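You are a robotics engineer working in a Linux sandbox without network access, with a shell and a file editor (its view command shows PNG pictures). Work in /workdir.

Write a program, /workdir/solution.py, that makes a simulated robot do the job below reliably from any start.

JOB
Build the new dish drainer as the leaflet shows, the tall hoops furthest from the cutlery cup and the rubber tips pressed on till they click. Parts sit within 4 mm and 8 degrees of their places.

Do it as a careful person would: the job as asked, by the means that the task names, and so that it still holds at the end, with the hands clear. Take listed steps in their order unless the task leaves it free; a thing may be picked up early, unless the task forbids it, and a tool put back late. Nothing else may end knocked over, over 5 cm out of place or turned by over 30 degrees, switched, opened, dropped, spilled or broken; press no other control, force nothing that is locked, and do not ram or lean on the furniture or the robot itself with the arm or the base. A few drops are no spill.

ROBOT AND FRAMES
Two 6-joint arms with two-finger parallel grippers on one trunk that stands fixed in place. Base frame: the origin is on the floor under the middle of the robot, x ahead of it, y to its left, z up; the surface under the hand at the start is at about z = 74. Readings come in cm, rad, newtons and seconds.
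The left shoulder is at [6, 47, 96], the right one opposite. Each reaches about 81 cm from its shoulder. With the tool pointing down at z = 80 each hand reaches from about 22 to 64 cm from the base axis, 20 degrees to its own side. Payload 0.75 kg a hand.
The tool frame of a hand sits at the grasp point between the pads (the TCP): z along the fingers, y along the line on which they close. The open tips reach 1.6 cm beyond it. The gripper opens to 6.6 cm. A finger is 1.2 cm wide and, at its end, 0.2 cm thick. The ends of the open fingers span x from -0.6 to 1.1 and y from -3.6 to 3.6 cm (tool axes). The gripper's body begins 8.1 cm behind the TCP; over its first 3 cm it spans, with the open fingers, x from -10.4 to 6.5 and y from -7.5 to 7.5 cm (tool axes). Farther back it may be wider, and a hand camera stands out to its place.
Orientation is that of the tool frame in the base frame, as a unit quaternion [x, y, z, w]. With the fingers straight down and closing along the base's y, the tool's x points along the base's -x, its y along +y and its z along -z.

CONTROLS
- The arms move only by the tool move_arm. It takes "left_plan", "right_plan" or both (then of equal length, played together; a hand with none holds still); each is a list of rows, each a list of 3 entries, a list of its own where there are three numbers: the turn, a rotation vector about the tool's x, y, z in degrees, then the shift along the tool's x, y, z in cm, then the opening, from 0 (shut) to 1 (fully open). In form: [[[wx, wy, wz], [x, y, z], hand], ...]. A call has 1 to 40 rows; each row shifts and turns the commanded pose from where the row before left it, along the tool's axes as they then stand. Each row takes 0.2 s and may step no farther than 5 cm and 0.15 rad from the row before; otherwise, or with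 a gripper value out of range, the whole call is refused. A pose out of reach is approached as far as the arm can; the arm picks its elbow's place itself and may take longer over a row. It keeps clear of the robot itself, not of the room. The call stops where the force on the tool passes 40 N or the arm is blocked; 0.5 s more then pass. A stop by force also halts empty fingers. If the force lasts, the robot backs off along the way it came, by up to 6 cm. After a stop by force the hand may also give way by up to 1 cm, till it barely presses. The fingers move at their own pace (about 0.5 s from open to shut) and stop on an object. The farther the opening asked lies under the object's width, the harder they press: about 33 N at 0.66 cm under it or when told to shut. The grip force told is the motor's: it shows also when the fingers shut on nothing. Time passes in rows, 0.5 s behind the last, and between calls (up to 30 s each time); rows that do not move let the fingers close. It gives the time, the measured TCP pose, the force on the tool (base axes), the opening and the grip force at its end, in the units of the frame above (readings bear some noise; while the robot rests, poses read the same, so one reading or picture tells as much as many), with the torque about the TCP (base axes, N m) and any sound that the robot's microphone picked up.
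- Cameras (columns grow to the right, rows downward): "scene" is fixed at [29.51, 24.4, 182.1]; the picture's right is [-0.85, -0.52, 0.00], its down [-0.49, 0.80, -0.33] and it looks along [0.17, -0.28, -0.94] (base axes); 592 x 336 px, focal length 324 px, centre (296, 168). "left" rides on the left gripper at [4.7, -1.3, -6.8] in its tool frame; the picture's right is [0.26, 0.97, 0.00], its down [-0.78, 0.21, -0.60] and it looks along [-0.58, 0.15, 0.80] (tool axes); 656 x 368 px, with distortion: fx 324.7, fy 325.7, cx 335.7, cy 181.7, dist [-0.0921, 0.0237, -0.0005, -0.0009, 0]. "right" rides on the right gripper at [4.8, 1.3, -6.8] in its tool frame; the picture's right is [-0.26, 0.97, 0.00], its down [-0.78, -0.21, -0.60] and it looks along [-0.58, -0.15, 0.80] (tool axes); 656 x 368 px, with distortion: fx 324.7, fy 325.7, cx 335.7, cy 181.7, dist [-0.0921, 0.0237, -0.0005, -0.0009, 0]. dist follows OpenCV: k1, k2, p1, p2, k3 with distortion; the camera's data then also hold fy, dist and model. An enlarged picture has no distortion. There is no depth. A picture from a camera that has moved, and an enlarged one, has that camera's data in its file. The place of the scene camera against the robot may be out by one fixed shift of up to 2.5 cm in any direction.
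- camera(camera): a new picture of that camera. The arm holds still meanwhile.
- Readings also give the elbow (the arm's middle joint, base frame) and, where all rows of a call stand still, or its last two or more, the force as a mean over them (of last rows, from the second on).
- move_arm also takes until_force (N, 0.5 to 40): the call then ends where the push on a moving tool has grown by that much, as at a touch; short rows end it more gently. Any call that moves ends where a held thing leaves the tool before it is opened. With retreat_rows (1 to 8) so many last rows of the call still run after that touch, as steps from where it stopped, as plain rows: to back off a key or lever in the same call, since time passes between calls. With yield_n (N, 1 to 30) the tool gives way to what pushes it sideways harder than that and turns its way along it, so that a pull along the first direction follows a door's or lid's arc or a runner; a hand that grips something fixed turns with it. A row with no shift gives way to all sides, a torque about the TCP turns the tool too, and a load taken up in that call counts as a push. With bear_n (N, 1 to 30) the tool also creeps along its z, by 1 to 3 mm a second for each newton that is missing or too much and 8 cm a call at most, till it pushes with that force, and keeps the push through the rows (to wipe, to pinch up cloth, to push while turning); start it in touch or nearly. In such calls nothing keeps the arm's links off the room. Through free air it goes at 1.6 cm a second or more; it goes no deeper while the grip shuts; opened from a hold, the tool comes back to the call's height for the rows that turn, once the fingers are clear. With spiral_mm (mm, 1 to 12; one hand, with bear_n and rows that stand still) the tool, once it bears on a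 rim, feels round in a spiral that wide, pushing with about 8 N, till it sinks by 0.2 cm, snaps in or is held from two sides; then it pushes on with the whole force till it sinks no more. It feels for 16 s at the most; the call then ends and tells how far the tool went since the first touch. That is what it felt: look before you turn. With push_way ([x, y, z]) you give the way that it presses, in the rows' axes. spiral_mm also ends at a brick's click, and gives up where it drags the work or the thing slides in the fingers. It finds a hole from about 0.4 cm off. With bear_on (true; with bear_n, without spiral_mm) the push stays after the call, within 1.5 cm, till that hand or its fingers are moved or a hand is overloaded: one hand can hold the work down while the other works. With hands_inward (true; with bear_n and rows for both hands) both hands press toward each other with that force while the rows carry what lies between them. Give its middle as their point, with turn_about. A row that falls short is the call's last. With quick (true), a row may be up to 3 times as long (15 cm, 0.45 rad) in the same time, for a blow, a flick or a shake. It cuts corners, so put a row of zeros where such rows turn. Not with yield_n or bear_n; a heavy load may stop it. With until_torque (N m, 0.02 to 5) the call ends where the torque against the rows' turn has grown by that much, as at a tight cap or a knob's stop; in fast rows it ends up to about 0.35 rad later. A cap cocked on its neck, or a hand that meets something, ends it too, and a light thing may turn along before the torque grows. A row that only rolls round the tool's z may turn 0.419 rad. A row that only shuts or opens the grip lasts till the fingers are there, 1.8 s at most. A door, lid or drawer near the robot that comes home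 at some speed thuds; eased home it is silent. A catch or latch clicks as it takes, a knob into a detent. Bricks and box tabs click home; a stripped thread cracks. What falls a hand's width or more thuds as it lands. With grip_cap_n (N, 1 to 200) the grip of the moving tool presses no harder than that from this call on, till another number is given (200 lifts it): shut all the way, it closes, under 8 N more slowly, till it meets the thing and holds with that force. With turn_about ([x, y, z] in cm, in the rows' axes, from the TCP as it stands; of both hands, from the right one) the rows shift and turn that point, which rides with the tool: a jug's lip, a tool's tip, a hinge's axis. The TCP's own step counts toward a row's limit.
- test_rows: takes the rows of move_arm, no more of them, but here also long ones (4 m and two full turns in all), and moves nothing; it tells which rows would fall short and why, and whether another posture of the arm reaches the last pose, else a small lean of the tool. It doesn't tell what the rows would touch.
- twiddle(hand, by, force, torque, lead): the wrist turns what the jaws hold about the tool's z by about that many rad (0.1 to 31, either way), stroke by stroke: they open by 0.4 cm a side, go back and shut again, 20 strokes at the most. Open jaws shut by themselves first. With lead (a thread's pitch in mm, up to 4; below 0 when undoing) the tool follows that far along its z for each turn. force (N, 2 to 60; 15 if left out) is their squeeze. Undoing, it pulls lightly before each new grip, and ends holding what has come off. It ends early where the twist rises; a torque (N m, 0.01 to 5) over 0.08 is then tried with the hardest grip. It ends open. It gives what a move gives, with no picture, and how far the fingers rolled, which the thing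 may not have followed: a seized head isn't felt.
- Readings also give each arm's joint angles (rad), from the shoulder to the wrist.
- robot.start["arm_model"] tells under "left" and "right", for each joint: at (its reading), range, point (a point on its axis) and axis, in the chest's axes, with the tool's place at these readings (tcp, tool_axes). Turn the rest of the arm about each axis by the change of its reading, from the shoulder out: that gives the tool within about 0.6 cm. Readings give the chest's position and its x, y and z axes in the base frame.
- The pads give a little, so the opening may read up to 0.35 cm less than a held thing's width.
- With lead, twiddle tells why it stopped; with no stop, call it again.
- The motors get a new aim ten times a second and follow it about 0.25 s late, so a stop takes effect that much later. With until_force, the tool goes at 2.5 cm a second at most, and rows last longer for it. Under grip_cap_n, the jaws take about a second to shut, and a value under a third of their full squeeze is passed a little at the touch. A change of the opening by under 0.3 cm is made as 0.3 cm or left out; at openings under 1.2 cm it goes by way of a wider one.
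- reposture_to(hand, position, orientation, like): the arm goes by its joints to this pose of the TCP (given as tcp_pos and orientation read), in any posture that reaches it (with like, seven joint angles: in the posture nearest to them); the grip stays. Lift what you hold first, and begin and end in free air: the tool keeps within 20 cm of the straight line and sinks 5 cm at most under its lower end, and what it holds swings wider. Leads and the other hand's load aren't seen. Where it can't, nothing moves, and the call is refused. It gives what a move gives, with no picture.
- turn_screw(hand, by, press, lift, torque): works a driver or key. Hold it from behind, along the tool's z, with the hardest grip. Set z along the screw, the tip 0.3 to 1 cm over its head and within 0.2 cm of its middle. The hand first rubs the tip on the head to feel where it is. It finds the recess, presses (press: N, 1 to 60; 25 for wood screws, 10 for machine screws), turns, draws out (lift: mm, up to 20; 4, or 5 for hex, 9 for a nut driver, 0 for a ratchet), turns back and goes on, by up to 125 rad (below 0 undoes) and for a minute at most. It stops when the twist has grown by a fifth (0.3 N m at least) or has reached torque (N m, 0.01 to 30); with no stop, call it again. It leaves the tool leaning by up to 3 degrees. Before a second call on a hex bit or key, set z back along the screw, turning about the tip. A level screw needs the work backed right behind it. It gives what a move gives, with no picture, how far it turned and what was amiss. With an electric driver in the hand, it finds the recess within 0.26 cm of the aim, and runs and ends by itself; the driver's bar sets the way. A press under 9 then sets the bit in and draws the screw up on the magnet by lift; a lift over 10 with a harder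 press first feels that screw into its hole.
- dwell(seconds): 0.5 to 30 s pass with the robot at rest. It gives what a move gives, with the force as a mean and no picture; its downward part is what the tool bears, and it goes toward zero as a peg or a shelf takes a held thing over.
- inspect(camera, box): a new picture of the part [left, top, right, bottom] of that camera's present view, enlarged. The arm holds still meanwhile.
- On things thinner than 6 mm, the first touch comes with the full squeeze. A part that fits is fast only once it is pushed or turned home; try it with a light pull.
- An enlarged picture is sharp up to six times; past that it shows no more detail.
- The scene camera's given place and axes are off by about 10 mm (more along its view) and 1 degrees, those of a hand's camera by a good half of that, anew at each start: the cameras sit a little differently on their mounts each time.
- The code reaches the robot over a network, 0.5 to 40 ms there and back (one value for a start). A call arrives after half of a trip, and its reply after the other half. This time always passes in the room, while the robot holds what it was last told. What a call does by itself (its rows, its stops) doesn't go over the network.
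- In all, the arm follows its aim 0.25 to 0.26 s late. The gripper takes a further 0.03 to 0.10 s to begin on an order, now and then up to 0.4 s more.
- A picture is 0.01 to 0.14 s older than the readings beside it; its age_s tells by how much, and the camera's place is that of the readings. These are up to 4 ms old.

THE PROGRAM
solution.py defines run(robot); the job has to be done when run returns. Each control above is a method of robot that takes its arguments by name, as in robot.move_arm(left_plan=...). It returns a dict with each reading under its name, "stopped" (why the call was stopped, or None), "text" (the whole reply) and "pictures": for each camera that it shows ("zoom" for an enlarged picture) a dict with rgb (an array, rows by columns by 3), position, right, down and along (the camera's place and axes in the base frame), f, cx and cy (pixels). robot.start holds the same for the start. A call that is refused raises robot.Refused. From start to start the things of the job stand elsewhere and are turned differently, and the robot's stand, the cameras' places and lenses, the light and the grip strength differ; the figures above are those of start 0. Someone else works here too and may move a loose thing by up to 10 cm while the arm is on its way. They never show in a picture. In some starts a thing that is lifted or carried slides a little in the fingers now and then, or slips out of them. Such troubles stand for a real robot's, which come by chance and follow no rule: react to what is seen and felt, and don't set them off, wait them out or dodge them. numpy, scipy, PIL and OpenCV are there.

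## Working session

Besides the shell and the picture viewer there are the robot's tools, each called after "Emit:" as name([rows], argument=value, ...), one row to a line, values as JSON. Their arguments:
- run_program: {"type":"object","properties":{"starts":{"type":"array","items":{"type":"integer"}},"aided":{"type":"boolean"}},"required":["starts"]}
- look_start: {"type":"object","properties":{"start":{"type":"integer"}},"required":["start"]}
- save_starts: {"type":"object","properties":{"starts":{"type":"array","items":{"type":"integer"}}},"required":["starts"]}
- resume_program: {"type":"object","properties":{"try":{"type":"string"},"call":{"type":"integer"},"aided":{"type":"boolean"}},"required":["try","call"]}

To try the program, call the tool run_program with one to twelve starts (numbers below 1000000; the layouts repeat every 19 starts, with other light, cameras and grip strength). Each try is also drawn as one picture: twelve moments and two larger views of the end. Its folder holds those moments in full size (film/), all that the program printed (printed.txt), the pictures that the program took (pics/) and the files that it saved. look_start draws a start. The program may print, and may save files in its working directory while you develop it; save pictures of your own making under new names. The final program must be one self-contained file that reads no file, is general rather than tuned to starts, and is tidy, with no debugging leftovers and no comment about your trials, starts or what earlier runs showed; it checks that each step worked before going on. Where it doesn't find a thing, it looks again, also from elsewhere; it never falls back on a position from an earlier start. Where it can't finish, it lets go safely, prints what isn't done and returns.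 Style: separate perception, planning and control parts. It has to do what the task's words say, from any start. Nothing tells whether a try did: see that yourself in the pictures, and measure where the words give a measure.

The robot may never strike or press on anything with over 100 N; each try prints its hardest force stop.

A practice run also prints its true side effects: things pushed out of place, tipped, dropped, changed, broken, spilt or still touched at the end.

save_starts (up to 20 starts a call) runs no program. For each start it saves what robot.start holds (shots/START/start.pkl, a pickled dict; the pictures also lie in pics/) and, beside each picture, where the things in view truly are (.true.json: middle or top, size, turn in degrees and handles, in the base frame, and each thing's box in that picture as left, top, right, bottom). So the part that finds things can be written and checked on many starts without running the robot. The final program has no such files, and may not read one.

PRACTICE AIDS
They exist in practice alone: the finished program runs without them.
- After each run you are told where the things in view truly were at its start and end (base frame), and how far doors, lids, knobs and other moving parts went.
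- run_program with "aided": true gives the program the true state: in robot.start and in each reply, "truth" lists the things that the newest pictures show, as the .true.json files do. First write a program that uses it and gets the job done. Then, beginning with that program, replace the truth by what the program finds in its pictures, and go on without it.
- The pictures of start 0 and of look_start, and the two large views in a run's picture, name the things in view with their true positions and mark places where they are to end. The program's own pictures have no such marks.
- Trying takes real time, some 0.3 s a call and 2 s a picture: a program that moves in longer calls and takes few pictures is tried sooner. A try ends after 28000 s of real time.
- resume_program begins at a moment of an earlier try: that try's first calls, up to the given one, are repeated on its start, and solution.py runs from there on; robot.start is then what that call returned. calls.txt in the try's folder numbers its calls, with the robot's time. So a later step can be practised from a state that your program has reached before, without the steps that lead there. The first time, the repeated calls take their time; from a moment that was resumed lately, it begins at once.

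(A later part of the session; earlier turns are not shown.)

```bash
cd /workdir; cat src/42_calib.py src/44_fit.py src/46_search.py
```

```text
# ======================================================================================
# Perception: the deck's sockets, and the calibration of the arms on them
# ======================================================================================
def find_rings(view, height, middle, reach=32.0):
    """Places and pixels of light rings round dark holes at this height."""
    step = 0.1
    xs, ys = np.meshgrid(np.arange(-reach, reach, step) + middle[0], np.arange(-reach, reach, step) + middle[1])
    pixels = view.project(np.stack([xs, ys, np.full_like(xs, height)], axis=-1)).astype(np.float32)
    image = cv2.GaussianBlur(np.log(cv2.remap(view.gray, pixels, None, cv2.INTER_LINEAR) + 10), (0, 0), 0.7)
    response = np.zeros_like(image)
    for hole, wall in np.unique(SOCKETS[:, 3:], axis=0) / step:
        def around(radius):
            moves = [np.float32([[1, 0, radius * np.cos(a)], [0, 1, radius * np.sin(a)]])
                     for a in np.arange(10) * np.pi / 5]
            return np.array([cv2.warpAffine(image, m, image.shape[::-1]) for m in moves])
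        rim = around((hole + wall) / 2)
        rise = np.sort(rim - around(hole / 2), axis=0)
        evenness = (rise[0] + rise.mean(axis=0)) / 2 - rim.std(axis=0)
        response = np.maximum(response, np.where(rise[0] > 0.03, evenness, 0))
    peaks = (response == cv2.dilate(response, np.ones((13, 13), np.uint8))) & (response > 0.12)
    peaks &= view.inside(pixels, 3)
    best = np.argsort(-response[peaks])[:60]
    return np.c_[xs[peaks], ys[peaks]][best], pixels[peaks][best].astype(float)


def fit_pattern(model, places, everything):
    """Where all points of the pattern lie if those in model lie at places, allowing for a slight perspective."""
    ones, zeros = np.c_[model, np.ones(len(model))], np.zeros((len(model), 3))
    middle = places.mean(axis=0)
    x, y = (places - middle).T
    rows = np.vstack([np.c_[ones, zeros, -model * x[:, None]], np.c_[zeros, ones, -model * y[:, None]],
                      np.c_[np.zeros((2, 6)), np.eye(2) * 20]])
    warp = np.r_[np.linalg.lstsq(rows, np.r_[x, y, 0, 0], rcond=None)[0], 1].reshape(3, 3)
    mapped = np.c_[everything, np.ones(len(everything))] @ warp.T
    return mapped[:, :2] / mapped[:, 2:] + middle


def match_sockets(places):
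    """Indices of the sockets and of their rings under the best placing of the deck's pattern, or None."""
    model = SOCKETS[:, :2]
    if len(places) < 8:
        return None
    tree, found, tried = cKDTree(places), [], set()
    steps = places[None] - places[:, None]
    for a, b in zip(*np.nonzero(abs(np.linalg.norm(steps, axis=2) / HOOP_PITCH - 1) < 0.25)):
        along = steps[a, b] / HOOP_PITCH
        miss, c = tree.query(places[a] + np.array([-along[1], along[0]]) * HOOP_SPAN)
        if miss > 2.2:
            continue
        for first in range(0, 14, 2):
            guess = (model - model[first]) @ np.array([along, steps[a, c] / HOOP_SPAN]) + places[a]
            for tolerance in (0.7, 0.8, 0.6, 0.35):
                miss, ring = tree.query(guess)
                socket = np.nonzero(miss < tolerance)[0]
                ring = ring[socket]
                key = (tolerance, tuple(socket), tuple(ring))
                if len(set(ring)) < max(5, len(ring)) or np.ptp(model[socket, 1]) < 5 or key in tried:
                    break
                tried.add(key)
                guess = fit_pattern(model[socket], places[ring], model)
            else:
                found.append((len(socket) + np.sum(socket >= 16), socket, ring))
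    if not found:
        return None
    score, socket, ring = max(found, key=lambda entry: entry[0])
    pairs = set(zip(socket, ring))
    rival = max([entry[0] for entry in found if len(pairs & set(zip(*entry[1:]))) < 3], default=0)
    return (socket, ring) if len(socket) >= 9 and score >= rival + 2 else None


def pattern_stay(sockets, places):
    """The x, y and turn of the deck if these sockets lie at these places."""
    flat = cv2.estimateAffinePartial2D(SOCKETS[sockets, :2], places, method=cv2.LMEDS)[0]
    return np.array([flat[0, 2], flat[1, 2], np.arctan2(flat[1, 0], flat[0, 0])])


def stay_pose(stay, height):
    return pose(rot_z(stay[2]), [stay[0], stay[1], height])


def camera_from_points(view, guess, points, pixels):
    def misses(step):
        return np.r_[(view.project(points, nudged(guess, step)) - pixels).ravel(), step * 0.01]
    return nudged(guess, least_squares(misses, np.zeros(6), method="lm").x)


def socket_centres(view, camera, which):
    """Sub-pixel centres of those of these sockets that show a clean hole; camera is in the deck's frame."""
    angles = np.arange(20) * np.pi / 10
    ways = np.c_[np.cos(angles), np.sin(angles), np.zeros(20)]
    basis = np.c_[ways[:, :2], np.ones(20)]
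    offsets = np.linspace(-0.2, 0.2, 21)
    image = cv2.GaussianBlur(view.gray, (0, 0), 0.6)
    kept, centres = [], []
    for index in which:
        centre, radius = SOCKETS[index, :3].copy(), SOCKETS[index, 3]
        for _ in range(3):
            pixels = view.project(centre + (radius + offsets)[None, :, None] * ways[:, None], camera)
            slope = ndimage.gaussian_filter1d(sample(image, pixels), 1.0, axis=1, order=1, mode="nearest")
            weight = np.maximum(slope - 0.5 * slope.max(axis=1, keepdims=True), 0) + 1e-9
            edge = weight @ offsets / weight.sum(axis=1)
            fit = np.linalg.lstsq(basis, edge, rcond=None)[0]
            centre[:2] += fit[:2]
        clean = np.std(edge - basis @ fit) < 0.035 and abs(fit[2]) < 0.07 and slope.max(axis=1).min() > 0.4
        if clean and view.inside(pixels).all():
            kept.append(index)
            centres.append(view.project(centre, camera))
    return np.array(kept, int), np.array(centres).reshape(-1, 2)


class Sighting:
    """A camera's pose against the deck, and how sure each of its directions is."""

    def __init__(self, view, guess, points, pixels):
        self.hand, self.q, self.stay = view.hand, view.q, 0
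        camera = camera_from_points(view, guess, points, pixels)
        at = view.project(points, camera)
        noise = 0.15 + 0.08 * view.focal[0] / 325
        slope = np.array([(view.project(points, nudged(camera, step)) - at).ravel() / 1e-5 / noise
                          for step in np.eye(6) * 1e-5]).T
        spread = np.linalg.inv(slope.T @ slope + np.eye(6) * 0.01) + np.diag([0.0004 ** 2] * 3 + [0.01 ** 2] * 3)
        sizes, ways = np.linalg.eigh(spread)
        self.back, self.weight = inverse(camera), (ways / np.sqrt(sizes)).T

    def miss(self, camera):
        m = self.back @ camera
        return self.weight @ [(m[2, 1] - m[1, 2]) / 2, (m[0, 2] - m[2, 0]) / 2, (m[1, 0] - m[0, 1]) / 2, *m[:3, 3]]


class Calibration:
    """Joint offsets, camera mounts and the deck's pose, fitted to all sightings of the deck's sockets."""

    MOUNT_SPREAD = np.r_[np.radians([0.6] * 3), [0.5] * 3]

    def __init__(self, cameras):
        self.cameras = cameras
        self.sightings = []
        self.stays = []
        self.table = TABLE_Z

    @property
    def deck(self):
        return stay_pose(self.stays[-1], self.table)

    def count(self, hand):
        return sum(seen.hand == hand for seen in self.sightings)

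    def add(self, view, middle):
        """Finds the sockets in a picture and fits anew. Tells whether they were found."""
        places, pixels = find_rings(view, self.table + SOCKETS[0, 2], middle)
        pairs = match_sockets(places)
        if pairs is None:
            return False
        sockets, rings = pairs
        stay = pattern_stay(sockets, places[rings])
        guess = inverse(stay_pose(stay, self.table)) @ view.pose
        camera = camera_from_points(view, guess, SOCKETS[sockets, :3], pixels[rings])
        sockets, centres = socket_centres(view, camera, range(len(SOCKETS)))
        if len(sockets) < 6 or np.ptp(SOCKETS[sockets, 1]) < 5 or gap(guess, camera)[1] > 0.3:
            return False
        seen = Sighting(view, camera, SOCKETS[sockets, :3], centres)
        before, stays = self._pack(), list(self.stays)
        self.sightings.append(seen)
        for option in ([stays] if stays else []) + [stays + [stay]]:
            self._unpack(before)
            self.stays, seen.stay = option, len(option) - 1
            if self._fit() < 6:
                return True
        self.sightings.pop()
        self._unpack(before)
        return False

    def _pack(self):
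        arms = [np.r_[camera.chain.error / Chain.SPREAD, camera.error / self.MOUNT_SPREAD]
                for camera in self.cameras.values()]
        return np.concatenate(arms + [[(self.table - TABLE_Z) / 0.3]] + self.stays)

    def _unpack(self, values):
        size = len(Chain.SPREAD) + 6
        for k, camera in enumerate(self.cameras.values()):
            camera.chain.error = values[size * k:size * k + size - 6] * Chain.SPREAD
            camera.error = values[size * k + size - 6:size * k + size] * self.MOUNT_SPREAD
        self.table = TABLE_Z + values[2 * size] * 0.3
        self.stays = list(values[2 * size + 1:].reshape(-1, 3))

    def _relative(self, values):
        """Each sighting's camera pose in the deck's frame."""
        self._unpack(values)
        mounts = {hand: camera.mount for hand, camera in self.cameras.items()}
        decks = [inverse(stay_pose(stay, self.table)) for stay in self.stays]
        return [decks[seen.stay] @ self.cameras[seen.hand].chain.tool(seen.q) @ mounts[seen.hand]
                for seen in self.sightings]

    def _fit(self):
        """Fits all unknowns and gives the miss of the worst fitting picture, in units of its noise."""
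        values = self._pack()
        bound = len(values) - 3 * len(self.stays)

        def residuals(at):
            misses = [seen.miss(camera) for seen, camera in zip(self.sightings, self._relative(at))]
            return np.concatenate(misses + [at[:bound]])

        for _ in range(5):
            at = residuals(values)
            slope = np.array([(residuals(values + step) - at) / 1e-5 for step in np.eye(len(values)) * 1e-5]).T
            step = np.linalg.lstsq(slope, -at, rcond=1e-9)[0]
            values = values + step
            if np.abs(slope @ step).max() < 0.3:
                break
        at = residuals(values)
        return max(np.abs(at[-bound:]).max() * 1.2, np.linalg.norm(at[:-bound].reshape(-1, 6), axis=1).max(initial=0))
# ======================================================================================
# Perception: fitting a body's outline to pictures
# ======================================================================================
def hulls(view, body, frame):
    """For each piece: its corners on the outline, as points and as pixels."""
    points = apply(frame, body.corners)
    pixels = view.project(points).astype(np.float32)
    for span in body.spans:
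        order = cv2.convexHull(pixels[span], returnPoints=False)[:, 0] + span.start
        yield points[order], pixels[order]


def covered(view, things):
    """The view with pictures of the depth and the material of its blockers and of these (body, pose) pairs."""
    shapes = []
    for body, frame in [*view.blockers, *things]:
        local = apply(inverse(view.pose) @ frame, body.corners)
        if local[:, 2].max() < 1:
            continue
        pixels = view.project(np.c_[local[:, :2], np.maximum(local[:, 2], 0.5)], np.eye(4))
        if np.all(pixels.max(axis=0) > 0) and np.all(pixels.min(axis=0) < view.size):
            pixels, firsts = pixels.round().astype(np.int32), [span.start for span in body.spans]
            depths = np.add.reduceat(local[:, 2], firsts) / np.diff([*firsts, len(local)])
            shapes += [(depth, MATERIALS.index(material), pixels[span])
                       for depth, span, material in zip(depths, body.spans, body.materials) if depth > 0]
    view.cover = np.empty((*view.size[::-1], 2), np.float32)
    cv2.rectangle(view.cover, (0, 0), view.size.tolist(), (1e3, -1), cv2.FILLED)
    for depth, material, pixels in sorted(shapes, key=lambda shape: -shape[0]):
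        cv2.fillConvexPoly(view.cover, cv2.convexHull(pixels), (float(depth), material))
    return view


def lookup(image, pixels):
    column, row = np.moveaxis(np.clip(pixels.round().astype(int), 0, np.subtract(image.shape[1::-1], 1)), -1, 0)
    return image[row, column]


# A body that is sought around guess. Spread tells how far it may be turned and shifted in the axes of pivot.
# Nothing of it shows below floor.
Subject = collections.namedtuple("Subject", "body guess pivot spread floor")


class Outline:
    """The part of a body's outline that shows in one view."""

    SPACING = 0.3

    def __init__(self, view, body, frame, floor):
        self.view = view
        points, normals, kinds, mask = [], [], [], np.zeros(view.size[::-1], np.uint8)
        for material, (corners, pixels) in zip(body.materials, hulls(view, body, frame)):
            cv2.fillConvexPoly(mask, (pixels * 16).astype(np.int32), 1, shift=4)
            corners, sides = np.vstack([corners, corners[:1]]), np.roll(pixels, -1, axis=0) - pixels
            way = np.r_[0, np.cumsum(np.linalg.norm(np.diff(corners, axis=0), axis=1))]
            at = np.arange(self.SPACING / 2, way[-1], self.SPACING)
            points.append(np.column_stack([np.interp(at, way, column) for column in corners.T]))
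            normals.append(unit(sides[np.searchsorted(way, at) - 1] @ [[0, -1], [1, 0]]))
            kinds += [MATERIALS.index(material)] * len(at)
        points, normals, kinds = np.vstack(points), np.vstack(normals), np.array(kinds, int)
        pixels, depth = view.project(points), np.maximum(view.depth(points), 1)
        across = normals * (view.focal[0] / depth)[:, None]
        keep = view.inside(pixels, 2) & (points[:, 2] > floor) & (depth > 3)
        keep &= lookup(mask, pixels + normals * 1.5 + across * 0.05) == 0
        for offset in (0.12, 0.3) if body is HOLES else (-0.15, 0.0, 0.15, 0.3):
            near, material = lookup(view.cover, pixels + across * offset).T
            keep &= (near > depth + 0.5) & (material != kinds) & (material != MATERIALS.index("robot"))
        self.points, self.normals, self.across = points[keep], normals[keep], across[keep]
        self.pixels, self.kinds = pixels[keep], kinds[keep]

    def tones(self, offsets):
        """The picture's tones on lines across the outline."""
        tones = np.zeros((len(self.kinds), len(offsets)), np.float32)
        for kind in set(self.kinds):
            chosen = self.kinds == kind
            lines = self.pixels[chosen, None] + self.across[chosen, None] * offsets[:, None]
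            tones[chosen] = sample(self.view.tone(MATERIALS[kind]), lines)
        return tones

    def slopes(self, pivot):
        """How far each outline point moves outward as the body turns and shifts in the axes of pivot."""
        rays = self.view.pose[:3, :2] @ self.normals.T
        sight = unit(self.points - self.view.pose[:3, 3])
        along = self.view.pose[:3, 2]
        outward = (rays.T - along * (np.sum(rays.T * sight, axis=1) / (sight @ along))[:, None]) @ pivot[:3, :3]
        return np.c_[np.cross(apply(inverse(pivot), self.points), outward), outward]


def edge_strength(tones, width):
    """From 0 to 1: how clearly the tone falls outward over this many steps."""
    fall = -ndimage.gaussian_filter1d(tones, width, axis=1, order=1, mode="nearest") * width * 2.5
    return np.tanh(np.maximum(fall, 0))


def doubt(subject, covariance):
    """The standard deviation of a subject's marks, given that of its turn and shift."""
    arms = apply(inverse(subject.pivot) @ subject.guess, subject.body.marks)
    slopes = np.concatenate([np.cross(np.eye(3), arms[:, None]), np.broadcast_to(np.eye(3), (8, 3, 3))], axis=1)
    slopes = slopes @ subject.pivot[:3, :3].T * [1, 1, 0.6]
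    return np.sqrt(np.einsum("nik,ij,njk", slopes, covariance, slopes) / 8)


class Fit:
    """The pose of a subject that best explains some covered views. Quality is the share of its outline that was met."""

    STEP, FEWEST = 0.025, 12

    def __init__(self, views, subject):
        self.views, self.subject, self.spread = views, subject, np.asarray(subject.spread, float)
        self.step, self.count, self.quality, self.doubt = np.zeros(6), 0, 0.0, np.inf
        if self._search() and self._refine(0.2) and self._refine(0.1):
            self._refine(0.06)

    @property
    def pose(self):
        return nudged(self.subject.pivot, self.step) @ inverse(self.subject.pivot) @ self.subject.guess

    def _measure(self, reach):
        subject, offsets = self.subject, np.arange(-round(reach / self.STEP), round(reach / self.STEP) + 1) * self.STEP
        self.outlines = [Outline(view, subject.body, self.pose, subject.floor) for view in self.views]
        self.count = sum(len(outline.points) for outline in self.outlines)
        pivot = shifted(subject.pivot, subject.pivot[:3, :3] @ self.step[3:])
        return (offsets, np.vstack([outline.tones(offsets) for outline in self.outlines]),
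                np.vstack([outline.slopes(pivot) for outline in self.outlines]))

    def _search(self):
        """Tries many poses, closer and closer round the best."""
        subject = self.subject
        size = np.linalg.norm(apply(inverse(subject.pivot) @ subject.guess, subject.body.corners), axis=1).max()
        _, tones, slopes = self._measure(min(0.4 + 2.5 * (self.spread[:3].max() * size + self.spread[3:].max()), 3.5))
        if self.count < self.FEWEST:
            return False
        chosen = np.unique(np.linspace(0, self.count - 1, 220).astype(int))
        tones, slopes = tones[chosen], (slopes[chosen] * self.spread / self.STEP).astype(np.float32)
        random, last = np.random.default_rng(0), tones.shape[1] - 1
        tries = random.normal(size=(2000, 6)) * random.uniform(0.2, 1.3, (2000, 1))
        for width in (8, 6, 4, 3, 2):
            strength = edge_strength(tones, width)
            places = np.clip((tries.astype(np.float32) @ slopes.T + (last + 1) / 2).astype(np.int32), 0, last)
            score = strength[np.arange(len(chosen)), places].mean(axis=1) - 0.004 * np.sum(tries ** 2, axis=1)
            best = tries[np.argsort(-score)[:25]]
            stride = np.linalg.cholesky(np.linalg.inv(slopes.T @ slopes / len(slopes) / width ** 2 + np.eye(6)))
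            tries = np.vstack([best, np.repeat(best, 28, axis=0) + random.normal(size=(700, 6)) @ stride.T * 0.45])
        self.step = best[0] * self.spread
        return True

    def _refine(self, window):
        """Moves the outline onto the nearest edges within this distance."""
        offsets, tones, slopes = self._measure(window + 0.3)
        if self.count < self.FEWEST:
            self.quality = 0.0
            return False
        fall = -ndimage.gaussian_filter1d(tones, 1.6, axis=1, order=1, mode="nearest") * 4
        peak = np.argmax(np.tanh(fall) * np.exp(-0.5 * (offsets / window) ** 2), axis=1)
        edges = offsets[peak]
        for _ in range(3):
            share = np.maximum(fall, 1e-6) ** 2 * np.exp(-0.5 * ((offsets - edges[:, None]) / 0.06) ** 2)
            edges = share @ offsets / share.sum(axis=1)
        strength = np.tanh(np.maximum(fall[np.arange(self.count), peak], 0) * 2)
        rows, change = np.c_[slopes, np.ones(self.count)], np.zeros(7)
        prior = np.diag(1 / np.r_[self.spread, 0.04] ** 2)
        for scale in (window, window / 2, 0.04, 0.04):
            weight = (strength / (1 + ((edges - rows @ change) / scale) ** 2)) ** 2 / 0.08 ** 2
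            covariance = np.linalg.inv(rows.T * weight @ rows + prior)
            change = covariance @ (rows.T * weight @ edges - prior @ np.r_[self.step, 0])
        self.step = np.r_[rotation_vector(rotation(change[:3]) @ rotation(self.step[:3])), self.step[3:] + change[3:6]]
        inner, outer = (tones[np.arange(self.count), np.clip(peak + step, 0, len(offsets) - 1)] for step in (-8, 8))
        self.matched = (abs(edges - rows @ change) < 0.08) & (strength > 0.45) & (inner - outer > 0.15)
        self.quality = self.matched.sum() / sum(SHOWING[outline.kinds].sum() for outline in self.outlines)
        self.doubt = doubt(self.subject, covariance[:6, :6])
        return True
# ======================================================================================
# Perception: finding parts
# ======================================================================================
def spread_out(places, scores, count, cell=2.0, most=20):
    """Indices of the best scores, with no more than most of them from one cell of space."""
    order = np.argsort(-scores)
    cells = np.floor(places[order] / cell) @ [1, 1e3, 1e6]
    grouped = np.argsort(cells, kind="stable")
    ranks = np.arange(len(cells)) - np.searchsorted(cells[grouped], cells[grouped])
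    return order[np.sort(grouped[ranks < most])[:count]]


class Search:
    """Finds parts in a box by how surely their materials fill its cells in several views at once."""

    CELL = 0.35
    CONTRAST = {"black": 1.0, "beech": 0.5, "teal": 0.7}

    def __init__(self, views, low, high, table):
        self.views, self.low, self.table = views, np.asarray(low, float), table
        self.random = np.random.default_rng(0)
        cells = np.stack(np.meshgrid(*map(np.arange, low, high, [self.CELL] * 3), indexing="ij"), axis=-1)
        self.pixels = [view.project(cells).astype(np.float32) for view in views]
        self.scales = [view.focal[0] / np.linalg.norm(cells.mean(axis=(0, 1, 2)) - view.pose[:3, 3]) for view in views]

    def _filling(self, material, width):
        """From 0 to 1 for each cell: how surely it lies in a thing of this material that is no wider than width."""
        sums = 0
        for view, pixels, scale in zip(self.views, self.pixels, self.scales):
            hidden = (view.cover[..., 1] >= 0) & (view.cover[..., 1] != MATERIALS.index("deck"))
            free = 1 - cv2.dilate(hidden.astype(np.uint8), np.ones((5, 5))).astype(np.float32)
            free[[0, -1]] = free[:, [0, -1]] = 0
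            tone = cv2.GaussianBlur(view.tone(material), (0, 0), 0.8)
            rise = cv2.morphologyEx(tone, cv2.MORPH_TOPHAT, np.ones((int(width * scale) | 1,) * 2))
            sums = sums + sample(np.dstack([np.clip(rise / self.CONTRAST[material] * 1.5 - 0.5, 0, 1) * free, free]), pixels)
        return sums[..., 0] / (sums[..., 1] + 0.7)

    def _scores(self, fillings, body, turns, places):
        total = 0
        for material, points in body.core.items():
            cells = ((points @ turns.swapaxes(1, 2) + (places - self.low)[:, None]) / self.CELL + 1.5).astype(int)
            filling = fillings[material]
            total = total + filling.take(np.ravel_multi_index(cells.T, filling.shape, mode="clip")).sum(axis=0)
        return total / sum(map(len, body.core.values()))

    def _proposals(self, body, upright):
        """Poses at which the body is well filled, the best first."""
        width = 3.0 * np.sort(body.high - body.low)[0] + 1.5 if len(body.pieces) > 1 else 1.8 * np.median(body.high - body.low)
        fillings = {material: np.pad(self._filling(material, width), 1) for material in body.core}
        material, points = max(body.core.items(), key=lambda item: len(item[1]))
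        seeds = (np.argwhere(fillings[material] > 0.4) - 1) * self.CELL + self.low
        if not len(seeds):
            return []
        random, count = self.random, 60000
        turns = Rotation.from_rotvec(np.outer(random.uniform(-np.pi, np.pi, count), Z))
        if not upright:
            rests = Rotation.from_rotvec(np.array([0 * X, X, -X, Y, -Y, 2 * X]) * np.pi / 2)[random.integers(6, size=count)]
            turns = turns * Rotation.from_rotvec(random.normal(size=(count, 3)) * random.uniform(0, 0.8, (count, 1)) ** 2) * rests
        turns = turns.as_matrix()
        places = random.choice(seeds, count) - np.einsum("nij,nj->ni", turns, random.choice(points, count))
        free = np.array([0, 0, 1, 1, 1, 0] if upright else [1] * 6)
        if upright:
            places[:, 2] = self.table + TRAY_FLOOR
        scores = self._scores(fillings, body, turns, places)
        best = spread_out(places + turns @ body.middle, scores, 600)
        turns, places, scores = turns[best], places[best], scores[best]
        for size in np.geomspace(0.6, 0.1, 60):
            steps = random.normal(size=(len(best), 6)) * free * np.repeat([0.2, 1], 3) * size
            new_turns = Rotation.from_rotvec(steps[:, :3]).as_matrix() @ turns
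            new_places = places + steps[:, 3:] + (turns - new_turns) @ body.middle
            new_scores = self._scores(fillings, body, new_turns, new_places)
            better = new_scores > scores
            turns[better], places[better], scores[better] = new_turns[better], new_places[better], new_scores[better]
        middles, chosen = places + turns @ body.middle, []
        for k in np.argsort(-scores):
            near = np.linalg.norm(middles[chosen] - middles[k], axis=1) < 1.5
            if scores[k] > 0.3 and not np.any(near & (turns[chosen, :, 2] @ turns[k, :, 2] > 0.8)):
                chosen.append(k)
        return [pose(turns[k], places[k]) for k in chosen]

    def stand(self, points, around, things):
        """The level pose near around at which these points are best filled with black, apart from known things."""
        for view in self.views:
            covered(view, things)
        reach, best = round(12 / self.CELL), (-np.inf, around)
        filling = np.pad(self._filling("black", 3.0), [(2 * reach, 2 * reach)] * 2 + [(0, 0)])
        for turn in np.radians(np.arange(-30, 31)):
            frame = around @ pose(rot_z(turn))
            cells = ((apply(frame, points) - self.low) / self.CELL + 0.5).astype(int) + [reach, reach, 0]
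            scores = sum(filling[x:x + 2 * reach + 1, y:y + 2 * reach + 1, z] for x, y, z in cells)
            if scores.max() > best[0]:
                cell = np.unravel_index(scores.argmax(), scores.shape)
                best = (scores.max(), shifted(frame, np.r_[np.subtract(cell, reach) * self.CELL, 0]))
        return best[1]

    def find(self, kind, most, things, upright):
        """The poses of up to so many parts of this kind, apart from these known (body, pose) pairs."""
        for view in self.views:
            covered(view, things)
        body, fits, found = kind.body, [], []
        for guess in self._proposals(body, upright)[:2 * most + (6 if upright else 20)]:
            if upright:
                subject = Subject(body, guess, guess, (0.03, 0.03, 0.08, 0.4, 0.4, 0.1), guess[2, 3] + holder_height(kind))
            else:
                subject = Subject(body, guess, guess @ pose(None, body.middle), (min(1 / body.size, 0.3),) * 3 + (0.4,) * 3, 0)
            fits.append(Fit(self.views, subject))
        for fit in sorted(fits, key=lambda fit: -fit.quality - 0.05 * body.hollow * fit.pose[2, 2]):
            core = apply(fit.pose, np.vstack(list(body.core.values())))
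            free = all(other.clearance(frame, core, 1.0) > 0 for other, frame in things + [(body, f) for f in found])
            if fit.quality > 0.4 and fit.doubt < 0.4 and free:
                found.append(fit.pose)
        return found[:most]
```

```bash
cd /workdir; cat src/50_world.py src/52_sights.py src/54_grasps.py src/56_plan.py
```

```text
# ======================================================================================
# Planning: what is where, and free ways through it
# ======================================================================================
ROOMY = 2.4
OVER_THE_TABLE = Body([("deck", block((20, -80, TABLE_Z), (90, 80, TABLE_Z + 13.5)))])


class Part:
    """One part of the kit: lying loose, held by an arm, or placed on the deck or on a carrier, which is another part."""

    def __init__(self, world, kind, frame):
        self.world, self.kind, self.body = world, kind, kind.body
        self.holder, self.grasp, self.placed, self.carrier = None, None, False, None
        self.relative, self.mishaps = frame, 0

    @property
    def base(self):
        if self.placed:
            return self.carrier.pose if self.carrier else self.world.deck
        return self.holder.tool if self.holder else np.eye(4)

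    @property
    def pose(self):
        return self.base @ self.relative

    @pose.setter
    def pose(self, frame):
        self.relative = inverse(self.base) @ frame

    def pass_to(self, holder, grasp=None, seat=None):
        frame = self.pose
        self.holder, self.grasp, self.placed = holder, grasp, seat is not None
        self.carrier = seat.base.part if seat and seat.base else None
        self.pose = frame


class World:
    """The arms, the deck and the parts. Until it is surveyed, anything may stand anywhere on the table."""

    def __init__(self, arms):
        self.arms, self.parts = arms, []
        self.table, self.deck, self.leaflet = TABLE_Z, None, None
        self.surveyed = False

    def other(self, arm):
        return self.arms[OTHER[arm.hand]]

    def held_by(self, arm):
        return next((part for part in self.parts if part.holder is arm), None)

    def seat_pose(self, seat):
        return (seat.base.part.pose if seat.base else self.deck) @ seat.relative

    def things(self, without=()):
        """The (body, pose) pairs of the parts and the deck's fittings."""
        parts = [(part.body, part.pose) for part in self.parts
                 if part not in without and not (part.carrier and part.carrier in without)]
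        return parts + [(DECK, self.deck)] * (self.deck is not None and DECK not in without)

    def robot_in_view(self, arm, q):
        """What of the robot may show in this arm's camera when it stands at readings q."""
        return [(finger_body(arm.opening), arm.chain.tool(q)), (PLATFORM, np.eye(4)), *self.other(arm).shape()]


class Space:
    """What one arm, and the part that it may carry, has to keep clear of."""

    # Room to be left in addition by the three links, the palm, the fingers and a carried part.
    EXTRA = (1.2, 1.2, 0.8, 0.6, 0.0, 0.0)

    def __init__(self, world, arm, without=(), others=None, loaded=True):
        self.arm, self.floor, held = arm, world.table + TRAY_FLOOR, world.held_by(arm)
        self.carried = (held.body, held.relative) if held and loaded else None
        things = world.things([*without, held]) + (world.other(arm).shape() if others is None else others)
        self.clouds = [apply(frame, body.cloud) for body, frame in things]
        self.lows = np.array([cloud.min(axis=0) for cloud in self.clouds]).reshape(-1, 3)
        self.highs = np.array([cloud.max(axis=0) for cloud in self.clouds]).reshape(-1, 3)
        solids = [(PLATFORM, np.eye(4))] + [(OVER_THE_TABLE, np.eye(4))] * (not world.surveyed)
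        solids += [(body, frame) for body, frame in [(DECK_PLATE, world.deck), (LEAFLET, world.leaflet)] if frame is not None]
        self.solids = [(body, inverse(frame)) for body, frame in solids]
        middle = 0 if world.leaflet is None else world.leaflet[1, 3]
        self.walls = np.clip([middle - 60, middle + 60], [-62, 57], [-57, 62]) if middle else (-57, 57)

    def clearance(self, q, opening, enough=ROOMY):
        things = self.arm.shape(q, opening)
        if self.carried:
            things.append((self.carried[0], things[-1][1] @ self.carried[1]))
        placed = [apply(frame, body.corners) for body, frame in things]
        if things[1][0].distances(apply(inverse(things[1][1]), placed[3])).min() < 1.0:
            return -1.0
        ends, across = np.vstack(placed[2:]), np.vstack(placed[1:])[:, 1]
        spare = np.repeat(np.subtract(0.7, 2 * np.array(self.EXTRA[2:len(placed)])), list(map(len, placed[2:])))
        least = min(enough, (ends[:, 2] - self.floor + spare).min(), across.min() - self.walls[0], self.walls[1] - across.max(),
                    *((body.distances(apply(back, ends)) + spare).min() for body, back in self.solids))
        for (body, frame), corners, extra in zip(things, placed, self.EXTRA):
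            near = np.all((self.lows < corners.max(axis=0) + least + extra)
                          & (self.highs > corners.min(axis=0) - least - extra), axis=1)
            if least > 0 and near.any():
                points = np.vstack([self.clouds[k] for k in np.nonzero(near)[0]])
                least = body.clearance(frame, points, least + extra) - extra
        return least

    def roomy(self, q, opening):
        return self.clearance(q, opening) > ROOMY - 0.01

    def way_out(self, tool, direction, opening, least=0.0):
        """The nearest pose in this direction that is roomy, or else the roomiest within reach."""
        chain, best = self.arm.chain, (-np.inf, tool)
        last = chain.reach(tool)
        for distance in np.arange(least, 18):
            there = shifted(tool, direction * distance)
            q = chain.reach(there)
            if chain.room(q) < -0.03 or abs(q - last).max() > 0.8:
                break
            last, clearance = q, self.clearance(q, opening)
            if clearance > best[0] - 0.02:
                best = (clearance, there)
            if clearance > ROOMY - 0.01:
                break
        return best[1]

    def passable(self, start, end, opening, need):
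        count = int(np.sum(abs(end - start) * [60, 60, 50, 25, 30, 13]) / max(1.7 * need, 1.2)) + 1
        shares = sorted(np.arange(1, count + 1) / count, key=lambda share: abs(share - 0.5))
        return all(self.clearance(start + (end - start) * share, opening, need + 0.01) >= need for share in shares)

    def route(self, start, end, opening):
        """Joint waypoints from start to end that keep clear, or None."""
        need = 0.85 * min(self.clearance(start, opening), self.clearance(end, opening)) - 0.05
        if self.passable(start, end, opening, need):
            return [end]
        random = np.random.default_rng(0)
        for attempt in range(150):
            scatter = np.array([0.5, 0.3, 0.6, 0.2, 0.5, 0.2]) * min(attempt / 10, 1)
            bases = [start + (end - start) * random.uniform(0.1, 0.9)] if attempt % 3 == 0 else [start, end]
            ways = [q + (0.15 + attempt / 200) * (random.normal(size=6) * scatter - np.eye(6)[1]) for q in bases]
            if all(self.arm.chain.room(q) > 0 and self.clearance(q, opening) >= need for q in ways):
                if all(self.passable(a, b, opening, need) for a, b in zip([start, *ways], [*ways, end])):
                    return [*ways, end]
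        return None
# ======================================================================================
# Planning: where to look from
# ======================================================================================
def travel_cost(start, end):
    return np.sum(abs(end - start) * [1, 1, 1, 0.5, 0.5, 0.3], axis=-1)


class Sights:
    """Chooses the postures from which a hand's camera learns the most."""

    def __init__(self, world):
        self.world, self.random = world, np.random.default_rng(0)

    def around(self, arm, target, distances, steepest, count, scatter=0.0):
        """Roomy postures from which the camera is aimed at target, leaning no farther than steepest."""
        random, space = self.random, Space(self.world, arm)
        for stretch in (1.0, 1.3):
            tools = [arm.camera.aimed(target + random.uniform(-scatter, scatter, 3) * [1, 1, 0],
                                      random.uniform(*distances) * stretch,
                                      bearing(random.uniform(-np.pi, np.pi), steepest * random.uniform() ** 0.6),
                                      random.normal(size=3)) for _ in range(20 * count)]
            postures = arm.chain.reach(np.array(tools))
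            postures = postures[(arm.chain.room(postures) > 0.08) & (abs(postures[:, 3]) < 2.2)]
            yield from (q for q in postures if space.roomy(q, arm.opening))

    def _preview(self, arm, q, things):
        view = arm.camera.preview(q)
        view.blockers = self.world.robot_in_view(arm, q)
        return covered(view, things)

    def for_subject(self, arm, subject, things, known, steepest, may_stay):
        """Postures, the best first, each with what is known of the subject's pose after a look from there."""
        body, ranked = subject.body, []
        middle, distances = apply(subject.guess, body.middle), np.array([15, 27]) + min(body.size, 25) * 0.35
        postures = [arm.q] * may_stay + list(itertools.islice(self.around(arm, middle, distances, steepest, 30), 30))
        for q in postures:
            view = self._preview(arm, q, things)
            slopes = Outline(view, body, subject.guess, subject.floor).slopes(subject.pivot)
            noise = (0.005 * np.linalg.norm(middle - view.pose[:3, 3])) ** 2 + len(slopes) * 0.015 ** 2
            after = known + slopes.T @ slopes / noise
            cost = np.log(doubt(subject, np.linalg.inv(after))) + 0.04 * travel_cost(arm.q, q) - 0.1 * np.log(len(slopes) + 1)
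            if len(slopes) >= Fit.FEWEST / 2:
                ranked.append((cost, q, after))
        return [entry[1:] for entry in sorted(ranked, key=lambda entry: entry[0])]

    def for_region(self, arm, points, known):
        """Postures, the best first, each with how well these points are pinned down after a look from there."""
        things, ranked, size = self.world.things([DECK]), [], np.ptp(points, axis=0).max() / 2
        for q in itertools.islice(self.around(arm, points.mean(axis=0), (size + 14, size + 28), 0.9, 40, 0.45 * size), 40):
            view = self._preview(arm, q, things)
            pixels, depth = view.project(points), view.depth(points)
            near, material = lookup(view.cover, pixels).T
            seen = view.inside(pixels, 5) & (near > depth - 1) & (material != MATERIALS.index("robot"))
            rays = unit(points - view.pose[:3, 3])
            after = known + (np.eye(3) - rays[:, :, None] * rays[:, None]) * (seen * np.minimum((size + 22) / depth, 1))[:, None, None]
            gain = np.mean(np.log(np.minimum(np.linalg.eigvalsh(after), 2) + 0.1))
            ranked.append((0.01 * travel_cost(arm.q, q) - gain, q, after))
        return [entry[1:] for entry in sorted(ranked, key=lambda entry: entry[0])]
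# ======================================================================================
# Planning: grasps
# ======================================================================================
STAND_OFF = 4.5


class Grasp:
    """A tool pose in a part's frame. Risk rates how surely it holds, skew how badly it suits putting the part in."""

    def __init__(self, kind, frame, width, risk=0.0, skew=0.0):
        self.kind, self.frame, self.width, self.risk, self.skew = kind, frame, width, risk, skew
        self.opening = min(width + 1.25, FULL_OPENING)

    def moved(self, frame):
        """The same grasp, taken as sound, at another pose in the part's frame."""
        grasp = Grasp(self.kind, frame, self.width, self.risk, self.skew)
        grasp.fits = True
        return grasp

    def hand(self, hand, back=0.0):
        frame = backed(self.frame, back)
        return [(palm_body(hand), frame), (finger_body(self.opening), frame)]

    def fits(self):
        """Whether the open hand gets there without touching the part."""
        return all(body.clearance(frame, self.kind.body.cloud, 1.0) > 0.25
                   for hand, back in [("left", 0), ("right", 0), ("left", STAND_OFF / 2)] for body, frame in self.hand(hand, back))


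def pinches(kind, point, outward, along, width, pitches, leans=(0,), risk=0.0, depths=(0.4, 1.0)):
    """Grasps of this point that come from outward, leaned about along and pitched toward it by these degrees."""
    for leaned, pitch, flip, depth in itertools.product(np.radians(leans), np.radians(pitches), (1, -1), depths):
        closing = cross(along, outward)
        turn = rotation(along * leaned) @ rotation(-closing * pitch) @ axes(-outward, flip * closing)
        slant = np.arccos(np.clip(-turn[2, 2], -1, 1))
        yield Grasp(kind, pose(turn, point) @ pose(None, [-0.15, 0, -depth]), width, risk + 0.5 * (depth - 0.4),
                    0.6 * slant ** 2 + 3 * turn[2, 1] ** 2 + 0.12 * np.hypot(*point[:2]))


@functools.cache
def grasps(kind):
    """All grasps of a kind of part, but for those that its turns give."""
    top, wire, wide = kind.body.high[2], 0.55, range(-60, 61, 15)
    leans, flat = (-30, -15, 0, 15, 30), (-90, -60, 60, 90)
    if kind in (TALL_HOOP, LOW_HOOP):
        bar, slope = top - wire / 2, unit([1, 0, 1])
        sites = [([x, 0, bar], Z, X, wire, wide, leans) for x in (0, 1.2, 2.3)]
        sites += [([2.5, 0, bar - 2] + 2 * slope, slope, cross(Y, slope), wire, range(-45, 46, 15), (-15, 0, 15), 0.2),
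                  ([4.5, 0, bar - 3], X, Z, wire, range(-45, 46, 15), (0,), 0.3)]
        sites += [(*site, wire, (-40, -20, 0, 20, 40), flat, 0.5, (1.4,)) for site in [([0, 0, bar], Z, X), ([4.5, 0, bar - 3.5], X, Z)]]
    elif kind is HANDLE:
        sites = [([x, 0, top - 0.8], Z, X, 1.6, wide, leans) for x in (0, 1.6, 3.1)]
        sites += [([x, 0, top - 0.8], Z, X, 1.6, (-40, -20, 0, 20, 40), flat, 0.3, (1.1,)) for x in (0, 2.5)]
    elif kind is POST:
        sites = [([0, 0, z], X, Z, 1.36, range(-45, 91, 15), (0,), 0.0, (0.4, 1.15)) for z in (10.2, 8.5, 6.3, 3.8)]
    elif kind is TIP:
        sites = [([0, 0, 1.15], X, Z, 1.86, range(-60, 91, 10), (0,), 0.0, (0.9, 1.15))]
    elif kind is LEDGE:
        sites = [([0, 0, top], Z, X, 0.33, range(-45, 46, 15), (0,), 0.0, (0.85,))]
    elif kind is DIVIDER:
        sites = [([x, 0, top - 0.9], Z, X, 0.36, range(-75, 76, 15)) for x in (0, 0.8)]
        sites += [([1.5, 0, z], X, Z, 0.36, range(-45, 46, 15), (0,), 0.2) for z in (2.0, 5.5)]
        sites += [([0, 0, z], Y, Z, 4.8, range(-45, 46, 15), (0,), 0.6, (1.5,)) for z in (3.0, 5.0)]
    else:
        x, y, z = kind.body.high - [0.15, 0.15, 0.6]
        fine, depths = range(-60, 61, 5 if kind is DISH else 15), (1.2,) if kind is DISH else (0.3, 1.0)
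        sites = [([share * x, 0, z], Z, X, 2 * y + 0.3, fine, (0,), 0.0, depths) for share in (0, 0.3, 0.6)]
        sites += [([x, share * y, z], Z, Y, 0.3, fine, (0,), 0.3, depths) for share in (-0.55, 0, 0.55)]
        sites += [([share * x, y, z], Z, X, 0.3, fine, (0,), 0.3, depths) for share in (-0.55, 0, 0.55)]
    return [grasp for site in sites for grasp in pinches(kind, *site)]


def turns(kind):
    return np.array([pose(rot_z(2 * np.pi * k / kind.turns)) for k in range(kind.turns)])


def hands_apart(first, second, hand):
    """How far two hands stay from each other while a part goes from the first grasp, of this hand, to the second."""
    least = 1.5
    for back, other_back in [(0, 0), (0, STAND_OFF / 2), (STAND_OFF / 2, 0), (0, STAND_OFF), (STAND_OFF, 0)]:
        for (body, frame), extra in zip(first.hand(hand, back), (0.6, 0.0)):
            points = np.vstack([apply(at, other.cloud) for other, at in second.hand(OTHER[hand], other_back)])
            least = body.clearance(frame, points, least + extra) - extra
            if least < 0:
                return least
    return least


# An arm with a grasp on a part that has the pose frame.
Hold = collections.namedtuple("Hold", "cost arm grasp frame")


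class Stances:
    """The ways in which one arm can grip a part at one pose, or let it go there."""

    def __init__(self, space, choices, frame):
        kind, chain = choices[0].kind, space.arm.chain
        self.space, self.choices, self.frames, self.holds = space, choices, frame @ turns(kind), {}
        tools = self.frames @ np.array([grasp.frame for grasp in choices])[:, None]
        stops = np.array([tools] * 6)
        for stop, (back, rise) in zip(stops, [(0, 0), (0.5, 0), (1, 0), (0, 3), (0, kind.depth + 6), (1, 5)]):
            stop[..., :3, 3] += rise * Z - back * STAND_OFF * tools[..., :3, 2]
        self.postures = chain.reach(stops)
        room = chain.room(self.postures).min(axis=0)
        lowest = (tools[..., 2, :3] @ finger_body(2.0).corners.T).min(axis=-1) + tools[..., 2, 3]
        usable = ((room > 0.01) & (abs(self.postures - self.postures[0]).max(axis=(0, -1)) < 0.9)
                  & (lowest > apply(frame, kind.body.corners)[:, 2].min() - 0.1))
        self.strain = np.where(usable, 3 * np.maximum(0.25 - room, 0) + 0.06 * self.postures[0, ..., 3] ** 2, np.inf)
        self.least = self.strain.min(axis=1)

    def hold(self, index):
        """The best hold with this one of the grasps; its cost is infinite if there is none."""
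        if index not in self.holds:
            grasp = self.choices[index]
            best = Hold(np.inf, self.space.arm, grasp, None)
            for turn in np.argsort(self.strain[index]):
                if self.strain[index, turn] > best.cost - 0.2 or np.isinf(self.strain[index, turn]) or not grasp.fits:
                    break
                clearance = 0.9
                for q in self.postures[:4, index, turn]:
                    clearance = self.space.clearance(q, grasp.opening, clearance) if clearance > 0.15 else 0.0
                cost = self.strain[index, turn] + 4 * (0.9 - clearance) ** 2
                if clearance > 0.15 and cost < best.cost:
                    best = Hold(cost, self.space.arm, grasp, self.frames[turn])
            self.holds[index] = best
        return self.holds[index]


class InAir:
    """Like Stances, for a part in the air: there the arm is free to use any of these grasps."""

    def __init__(self, arm, choices, frame=None):
        self.arm, self.choices, self.frame, self.least = arm, choices, frame, np.zeros(len(choices))

    def hold(self, index):
        return Hold(0.0 if self.choices[index].fits else np.inf, self.arm, self.choices[index], self.frame)
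# ======================================================================================
# Planning: how a part gets to its place
# ======================================================================================
# A part is held by first, and goes to second by this way: "insert", "rest" or "pass".
Plan = collections.namedtuple("Plan", "cost first way second")
NO_PLAN = Plan(np.inf, None, None, None)


def cheapest(plans):
    return min(plans, key=lambda plan: plan.cost, default=NO_PLAN)


def hold_on_deck(world, arm):
    """The best hold of this arm on the deck's ledge."""
    stances = Stances(Space(world, arm, others=[]), grasps(LEDGE), world.deck @ LEDGE_PLACE)
    hold = min(map(stances.hold, range(len(stances.choices))), key=lambda hold: hold.cost + hold.grasp.skew)
    if hold.frame is None:
        raise Trouble("the deck cannot be reached")
    return hold


class Planner:
    """Plans the way of one part to a pose: in one hand, from hand to hand, or by a rest on the table."""

    PASS_COST, REST_COST = 1.6, 2.5

    def __init__(self, world, part, goal, hold=None):
        self.world, self.part, self.goal, self.kind = world, part, goal, part.kind
        self.spaces = {hand: Space(world, arm, [part], [], loaded=False) for hand, arm in world.arms.items()}
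        self.all = grasps(part.kind)
        if part.holder and not hold:
            hold = Hold(0.0, part.holder, part.grasp.moved(inverse(part.relative)), part.pose)
        self.starts = {hold.arm.hand: InAir(hold.arm, [hold.grasp], hold.frame)} if hold else self._stances(part.pose)

    def _ratings(self, choices, share):
        """The costs of these grasps, with this share of their skew. After mishaps, other grasps get their chance."""
        chance = np.random.default_rng(self.part.mishaps).uniform(0, max(self.part.mishaps - 1, 0), len(choices))
        return np.array([grasp.risk + share * grasp.skew for grasp in choices]) + chance * (len(choices) > 1)

    def _stances(self, frame):
        return {hand: Stances(space, self.all, frame) for hand, space in self.spaces.items()}

    def _carry(self, starts, frame, way):
        """The best plan that takes the part to frame in one hand."""
        best = NO_PLAN
        for hand, firsts in starts.items():
            seconds, extras = Stances(self.spaces[hand], firsts.choices, frame), self._ratings(firsts.choices, 1)
            bounds = extras + firsts.least + seconds.least
            for index in np.argsort(bounds):
                if bounds[index] >= best.cost - 0.1:
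                    break
                second = seconds.hold(index)
                if extras[index] + second.cost < best.cost:
                    first = firsts.hold(index)
                    best = cheapest([best, Plan(extras[index] + first.cost + second.cost, first, way, second)])
        return best

    def meeting(self, first, second):
        """A pose of the part in the air at which the arms of these two holds can both grip it, or None."""
        holds = (first, second)
        a, b = (hold.grasp.frame for hold in holds)
        own = pose(axes(a[:3, 2] + b[:3, 2] + 1e-3 * a[:3, 0], a[:3, 2] - b[:3, 2]), (a[:3, 3] + b[:3, 3]) / 2)
        frames = np.array([pose(rot_z(yaw) @ rot_x(roll) @ axes(bearing(0, tilt), Y * SIDE[first.arm.hand]), [x, 0, 0])
                           for yaw in (-0.4, 0, 0.4) for roll in (-0.4, 0, 0.4) for tilt in np.arange(-0.6, 2.0, 0.3)
                           for x in self.world.leaflet[0, 3] - np.array([12, 6, 0])]) @ inverse(own)
        frames[:, 2, 3] += self.world.table + 23
        postures = [hold.arm.chain.reach(frames @ np.array([hold.grasp.frame, backed(hold.grasp.frame, 9)])[:, None])
                    for hold in holds]
        room = np.min([hold.arm.chain.room(qs).min(axis=0) for hold, qs in zip(holds, postures)], axis=0)
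        costs = sum(0.1 * qs[0, :, 3] ** 2 + 0.02 * qs[0, :, 5] ** 2 for qs in postures) - 2 * np.minimum(room, 0.45)
        for k in [k for k in np.argsort(costs) if room[k] > 0.08][:25]:
            stands = [(qs[0, k], hold.grasp.opening) for hold, qs in zip(holds, postures)]
            if all(self.spaces[hold.arm.hand].roomy(*stand) for hold, stand in zip(holds, stands)):
                if Space(self.world, second.arm, self.world.parts, first.arm.shape(*stands[0])).clearance(*stands[1]) > 0.3:
                    return frames[k]
        return None

    def _pairs(self, firsts, seconds, extras):
        """Pairs of holds whose hands come from different sides, each with its cost so far; roughly the cheapest first."""
        own, first_extras = np.array([grasp.frame for grasp in firsts.choices])[:, None, None], self._ratings(firsts.choices, 0.1)
        frames = turns(self.kind)[::max(1, self.kind.turns // 12)] @ np.array([grasp.frame for grasp in self.all])[:, None]
        spread = np.arccos(np.clip(np.sum(frames[..., :3, 2] * own[..., :3, 2], axis=-1), -1, 1))
        apart = np.linalg.norm(frames[..., :3, 3] - own[..., :3, 3], axis=-1) * np.sin(spread / 2)
        costs = self.PASS_COST + first_extras[:, None, None] + extras[:, None] + 0.8 * np.maximum(1.3 - spread, 0)
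        bounds = np.where((spread > 0.7) & (apart > 1.5), costs + firsts.least[:, None, None] + seconds.least[:, None], np.inf)
        order = np.argsort(bounds, axis=None)[:np.isfinite(bounds).sum()]
        for i, k, turn in zip(*np.unravel_index(order, bounds.shape)):
            second = seconds.hold(k)
            if np.isfinite(second.cost) and np.isfinite((first := firsts.hold(i)).cost):
                yield (bounds[i, k, turn], costs[i, k, turn] + first.cost + second.cost,
                       first, second._replace(grasp=second.grasp.moved(frames[k, turn])))

    def _pass(self, firsts, seconds, extras, limit):
        """The best plan that costs less than limit and passes the part from one hand to the other."""
        best, patience = NO_PLAN._replace(cost=limit), 6000
        for bound, cost, first, second in self._pairs(firsts, seconds, extras):
            if bound >= best.cost - 0.2 or patience < 0:
                break
            if cost < best.cost - 0.1:
                clearance = hands_apart(first.grasp, second.grasp, first.arm.hand)
                cost, patience = cost + 1.5 * (1.5 - clearance) ** 2, patience - (8 if best.way else 1)
                if clearance > 0.5 and cost < best.cost:
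                    frame, patience = self.meeting(first, second), patience - 20
                    best = best if frame is None else Plan(cost, first, "pass", second._replace(frame=frame))
        return best if best.way else NO_PLAN

    def _passes(self, limit):
        for hand, firsts in self.starts.items():
            yield self._pass(firsts, Stances(self.spaces[OTHER[hand]], self.all, self.goal), self._ratings(self.all, 1), limit)

    def _relays(self):
        """Plans that pass the part to the other hand, only to take it back with a better grasp."""
        random = np.random.default_rng(0)
        for _, (hand, firsts) in itertools.product(range(6), self.starts.items()):
            extras = self._ratings(self.all, 0) + random.exponential(20, len(self.all))
            there = self._pass(firsts, InAir(self.world.arms[OTHER[hand]], self.all), extras, np.inf)
            if there.way and (back := Planner(self.world, self.part, self.goal, there.second).plan(relay=False)).way:
                yield there._replace(cost=there.cost + back.cost)

    def _rests(self):
        """Plans that set the part down on the free table in front of the deck, where a hand can take it on."""
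        size, things = self.kind.body.high[0], self.world.things([self.part])
        for u, v in sorted(itertools.product((0, -5, 5, -10, 10), (2.5, 4)), key=lambda spot: abs(spot[0]) - spot[1]):
            spot = self.world.deck @ pose(None, [u, -12 - size - v, 0])
            if spot[0, 3] - size > self.world.leaflet[0, 3] - 19 and all(body.clearance(frame, spot[None, :3, 3], 9) > size + 3 for body, frame in things):
                down = self._carry(self.starts, spot, "rest")
                if down.way and (on := self._carry(self._stances(spot), self.goal, "insert")).way:
                    yield down._replace(cost=self.REST_COST + down.cost + on.cost)

    def plan(self, limit=np.inf, relay=True):
        """The best plan, if it costs less than limit."""
        best = self._carry(self.starts, self.goal, "insert")
        if self.kind is not TIP and min(best.cost, limit) > self.PASS_COST + 0.5:
            best = cheapest([best, *self._passes(min(best.cost, limit))])
        if self.kind.stands and min(best.cost, limit) > self.REST_COST + 1.5:
            best = cheapest([best, *itertools.islice(self._rests(), 2)])
        if relay and self.kind is not TIP and np.isinf(min(best.cost, limit)):
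            best = next(self._relays(), NO_PLAN)
        return best
```

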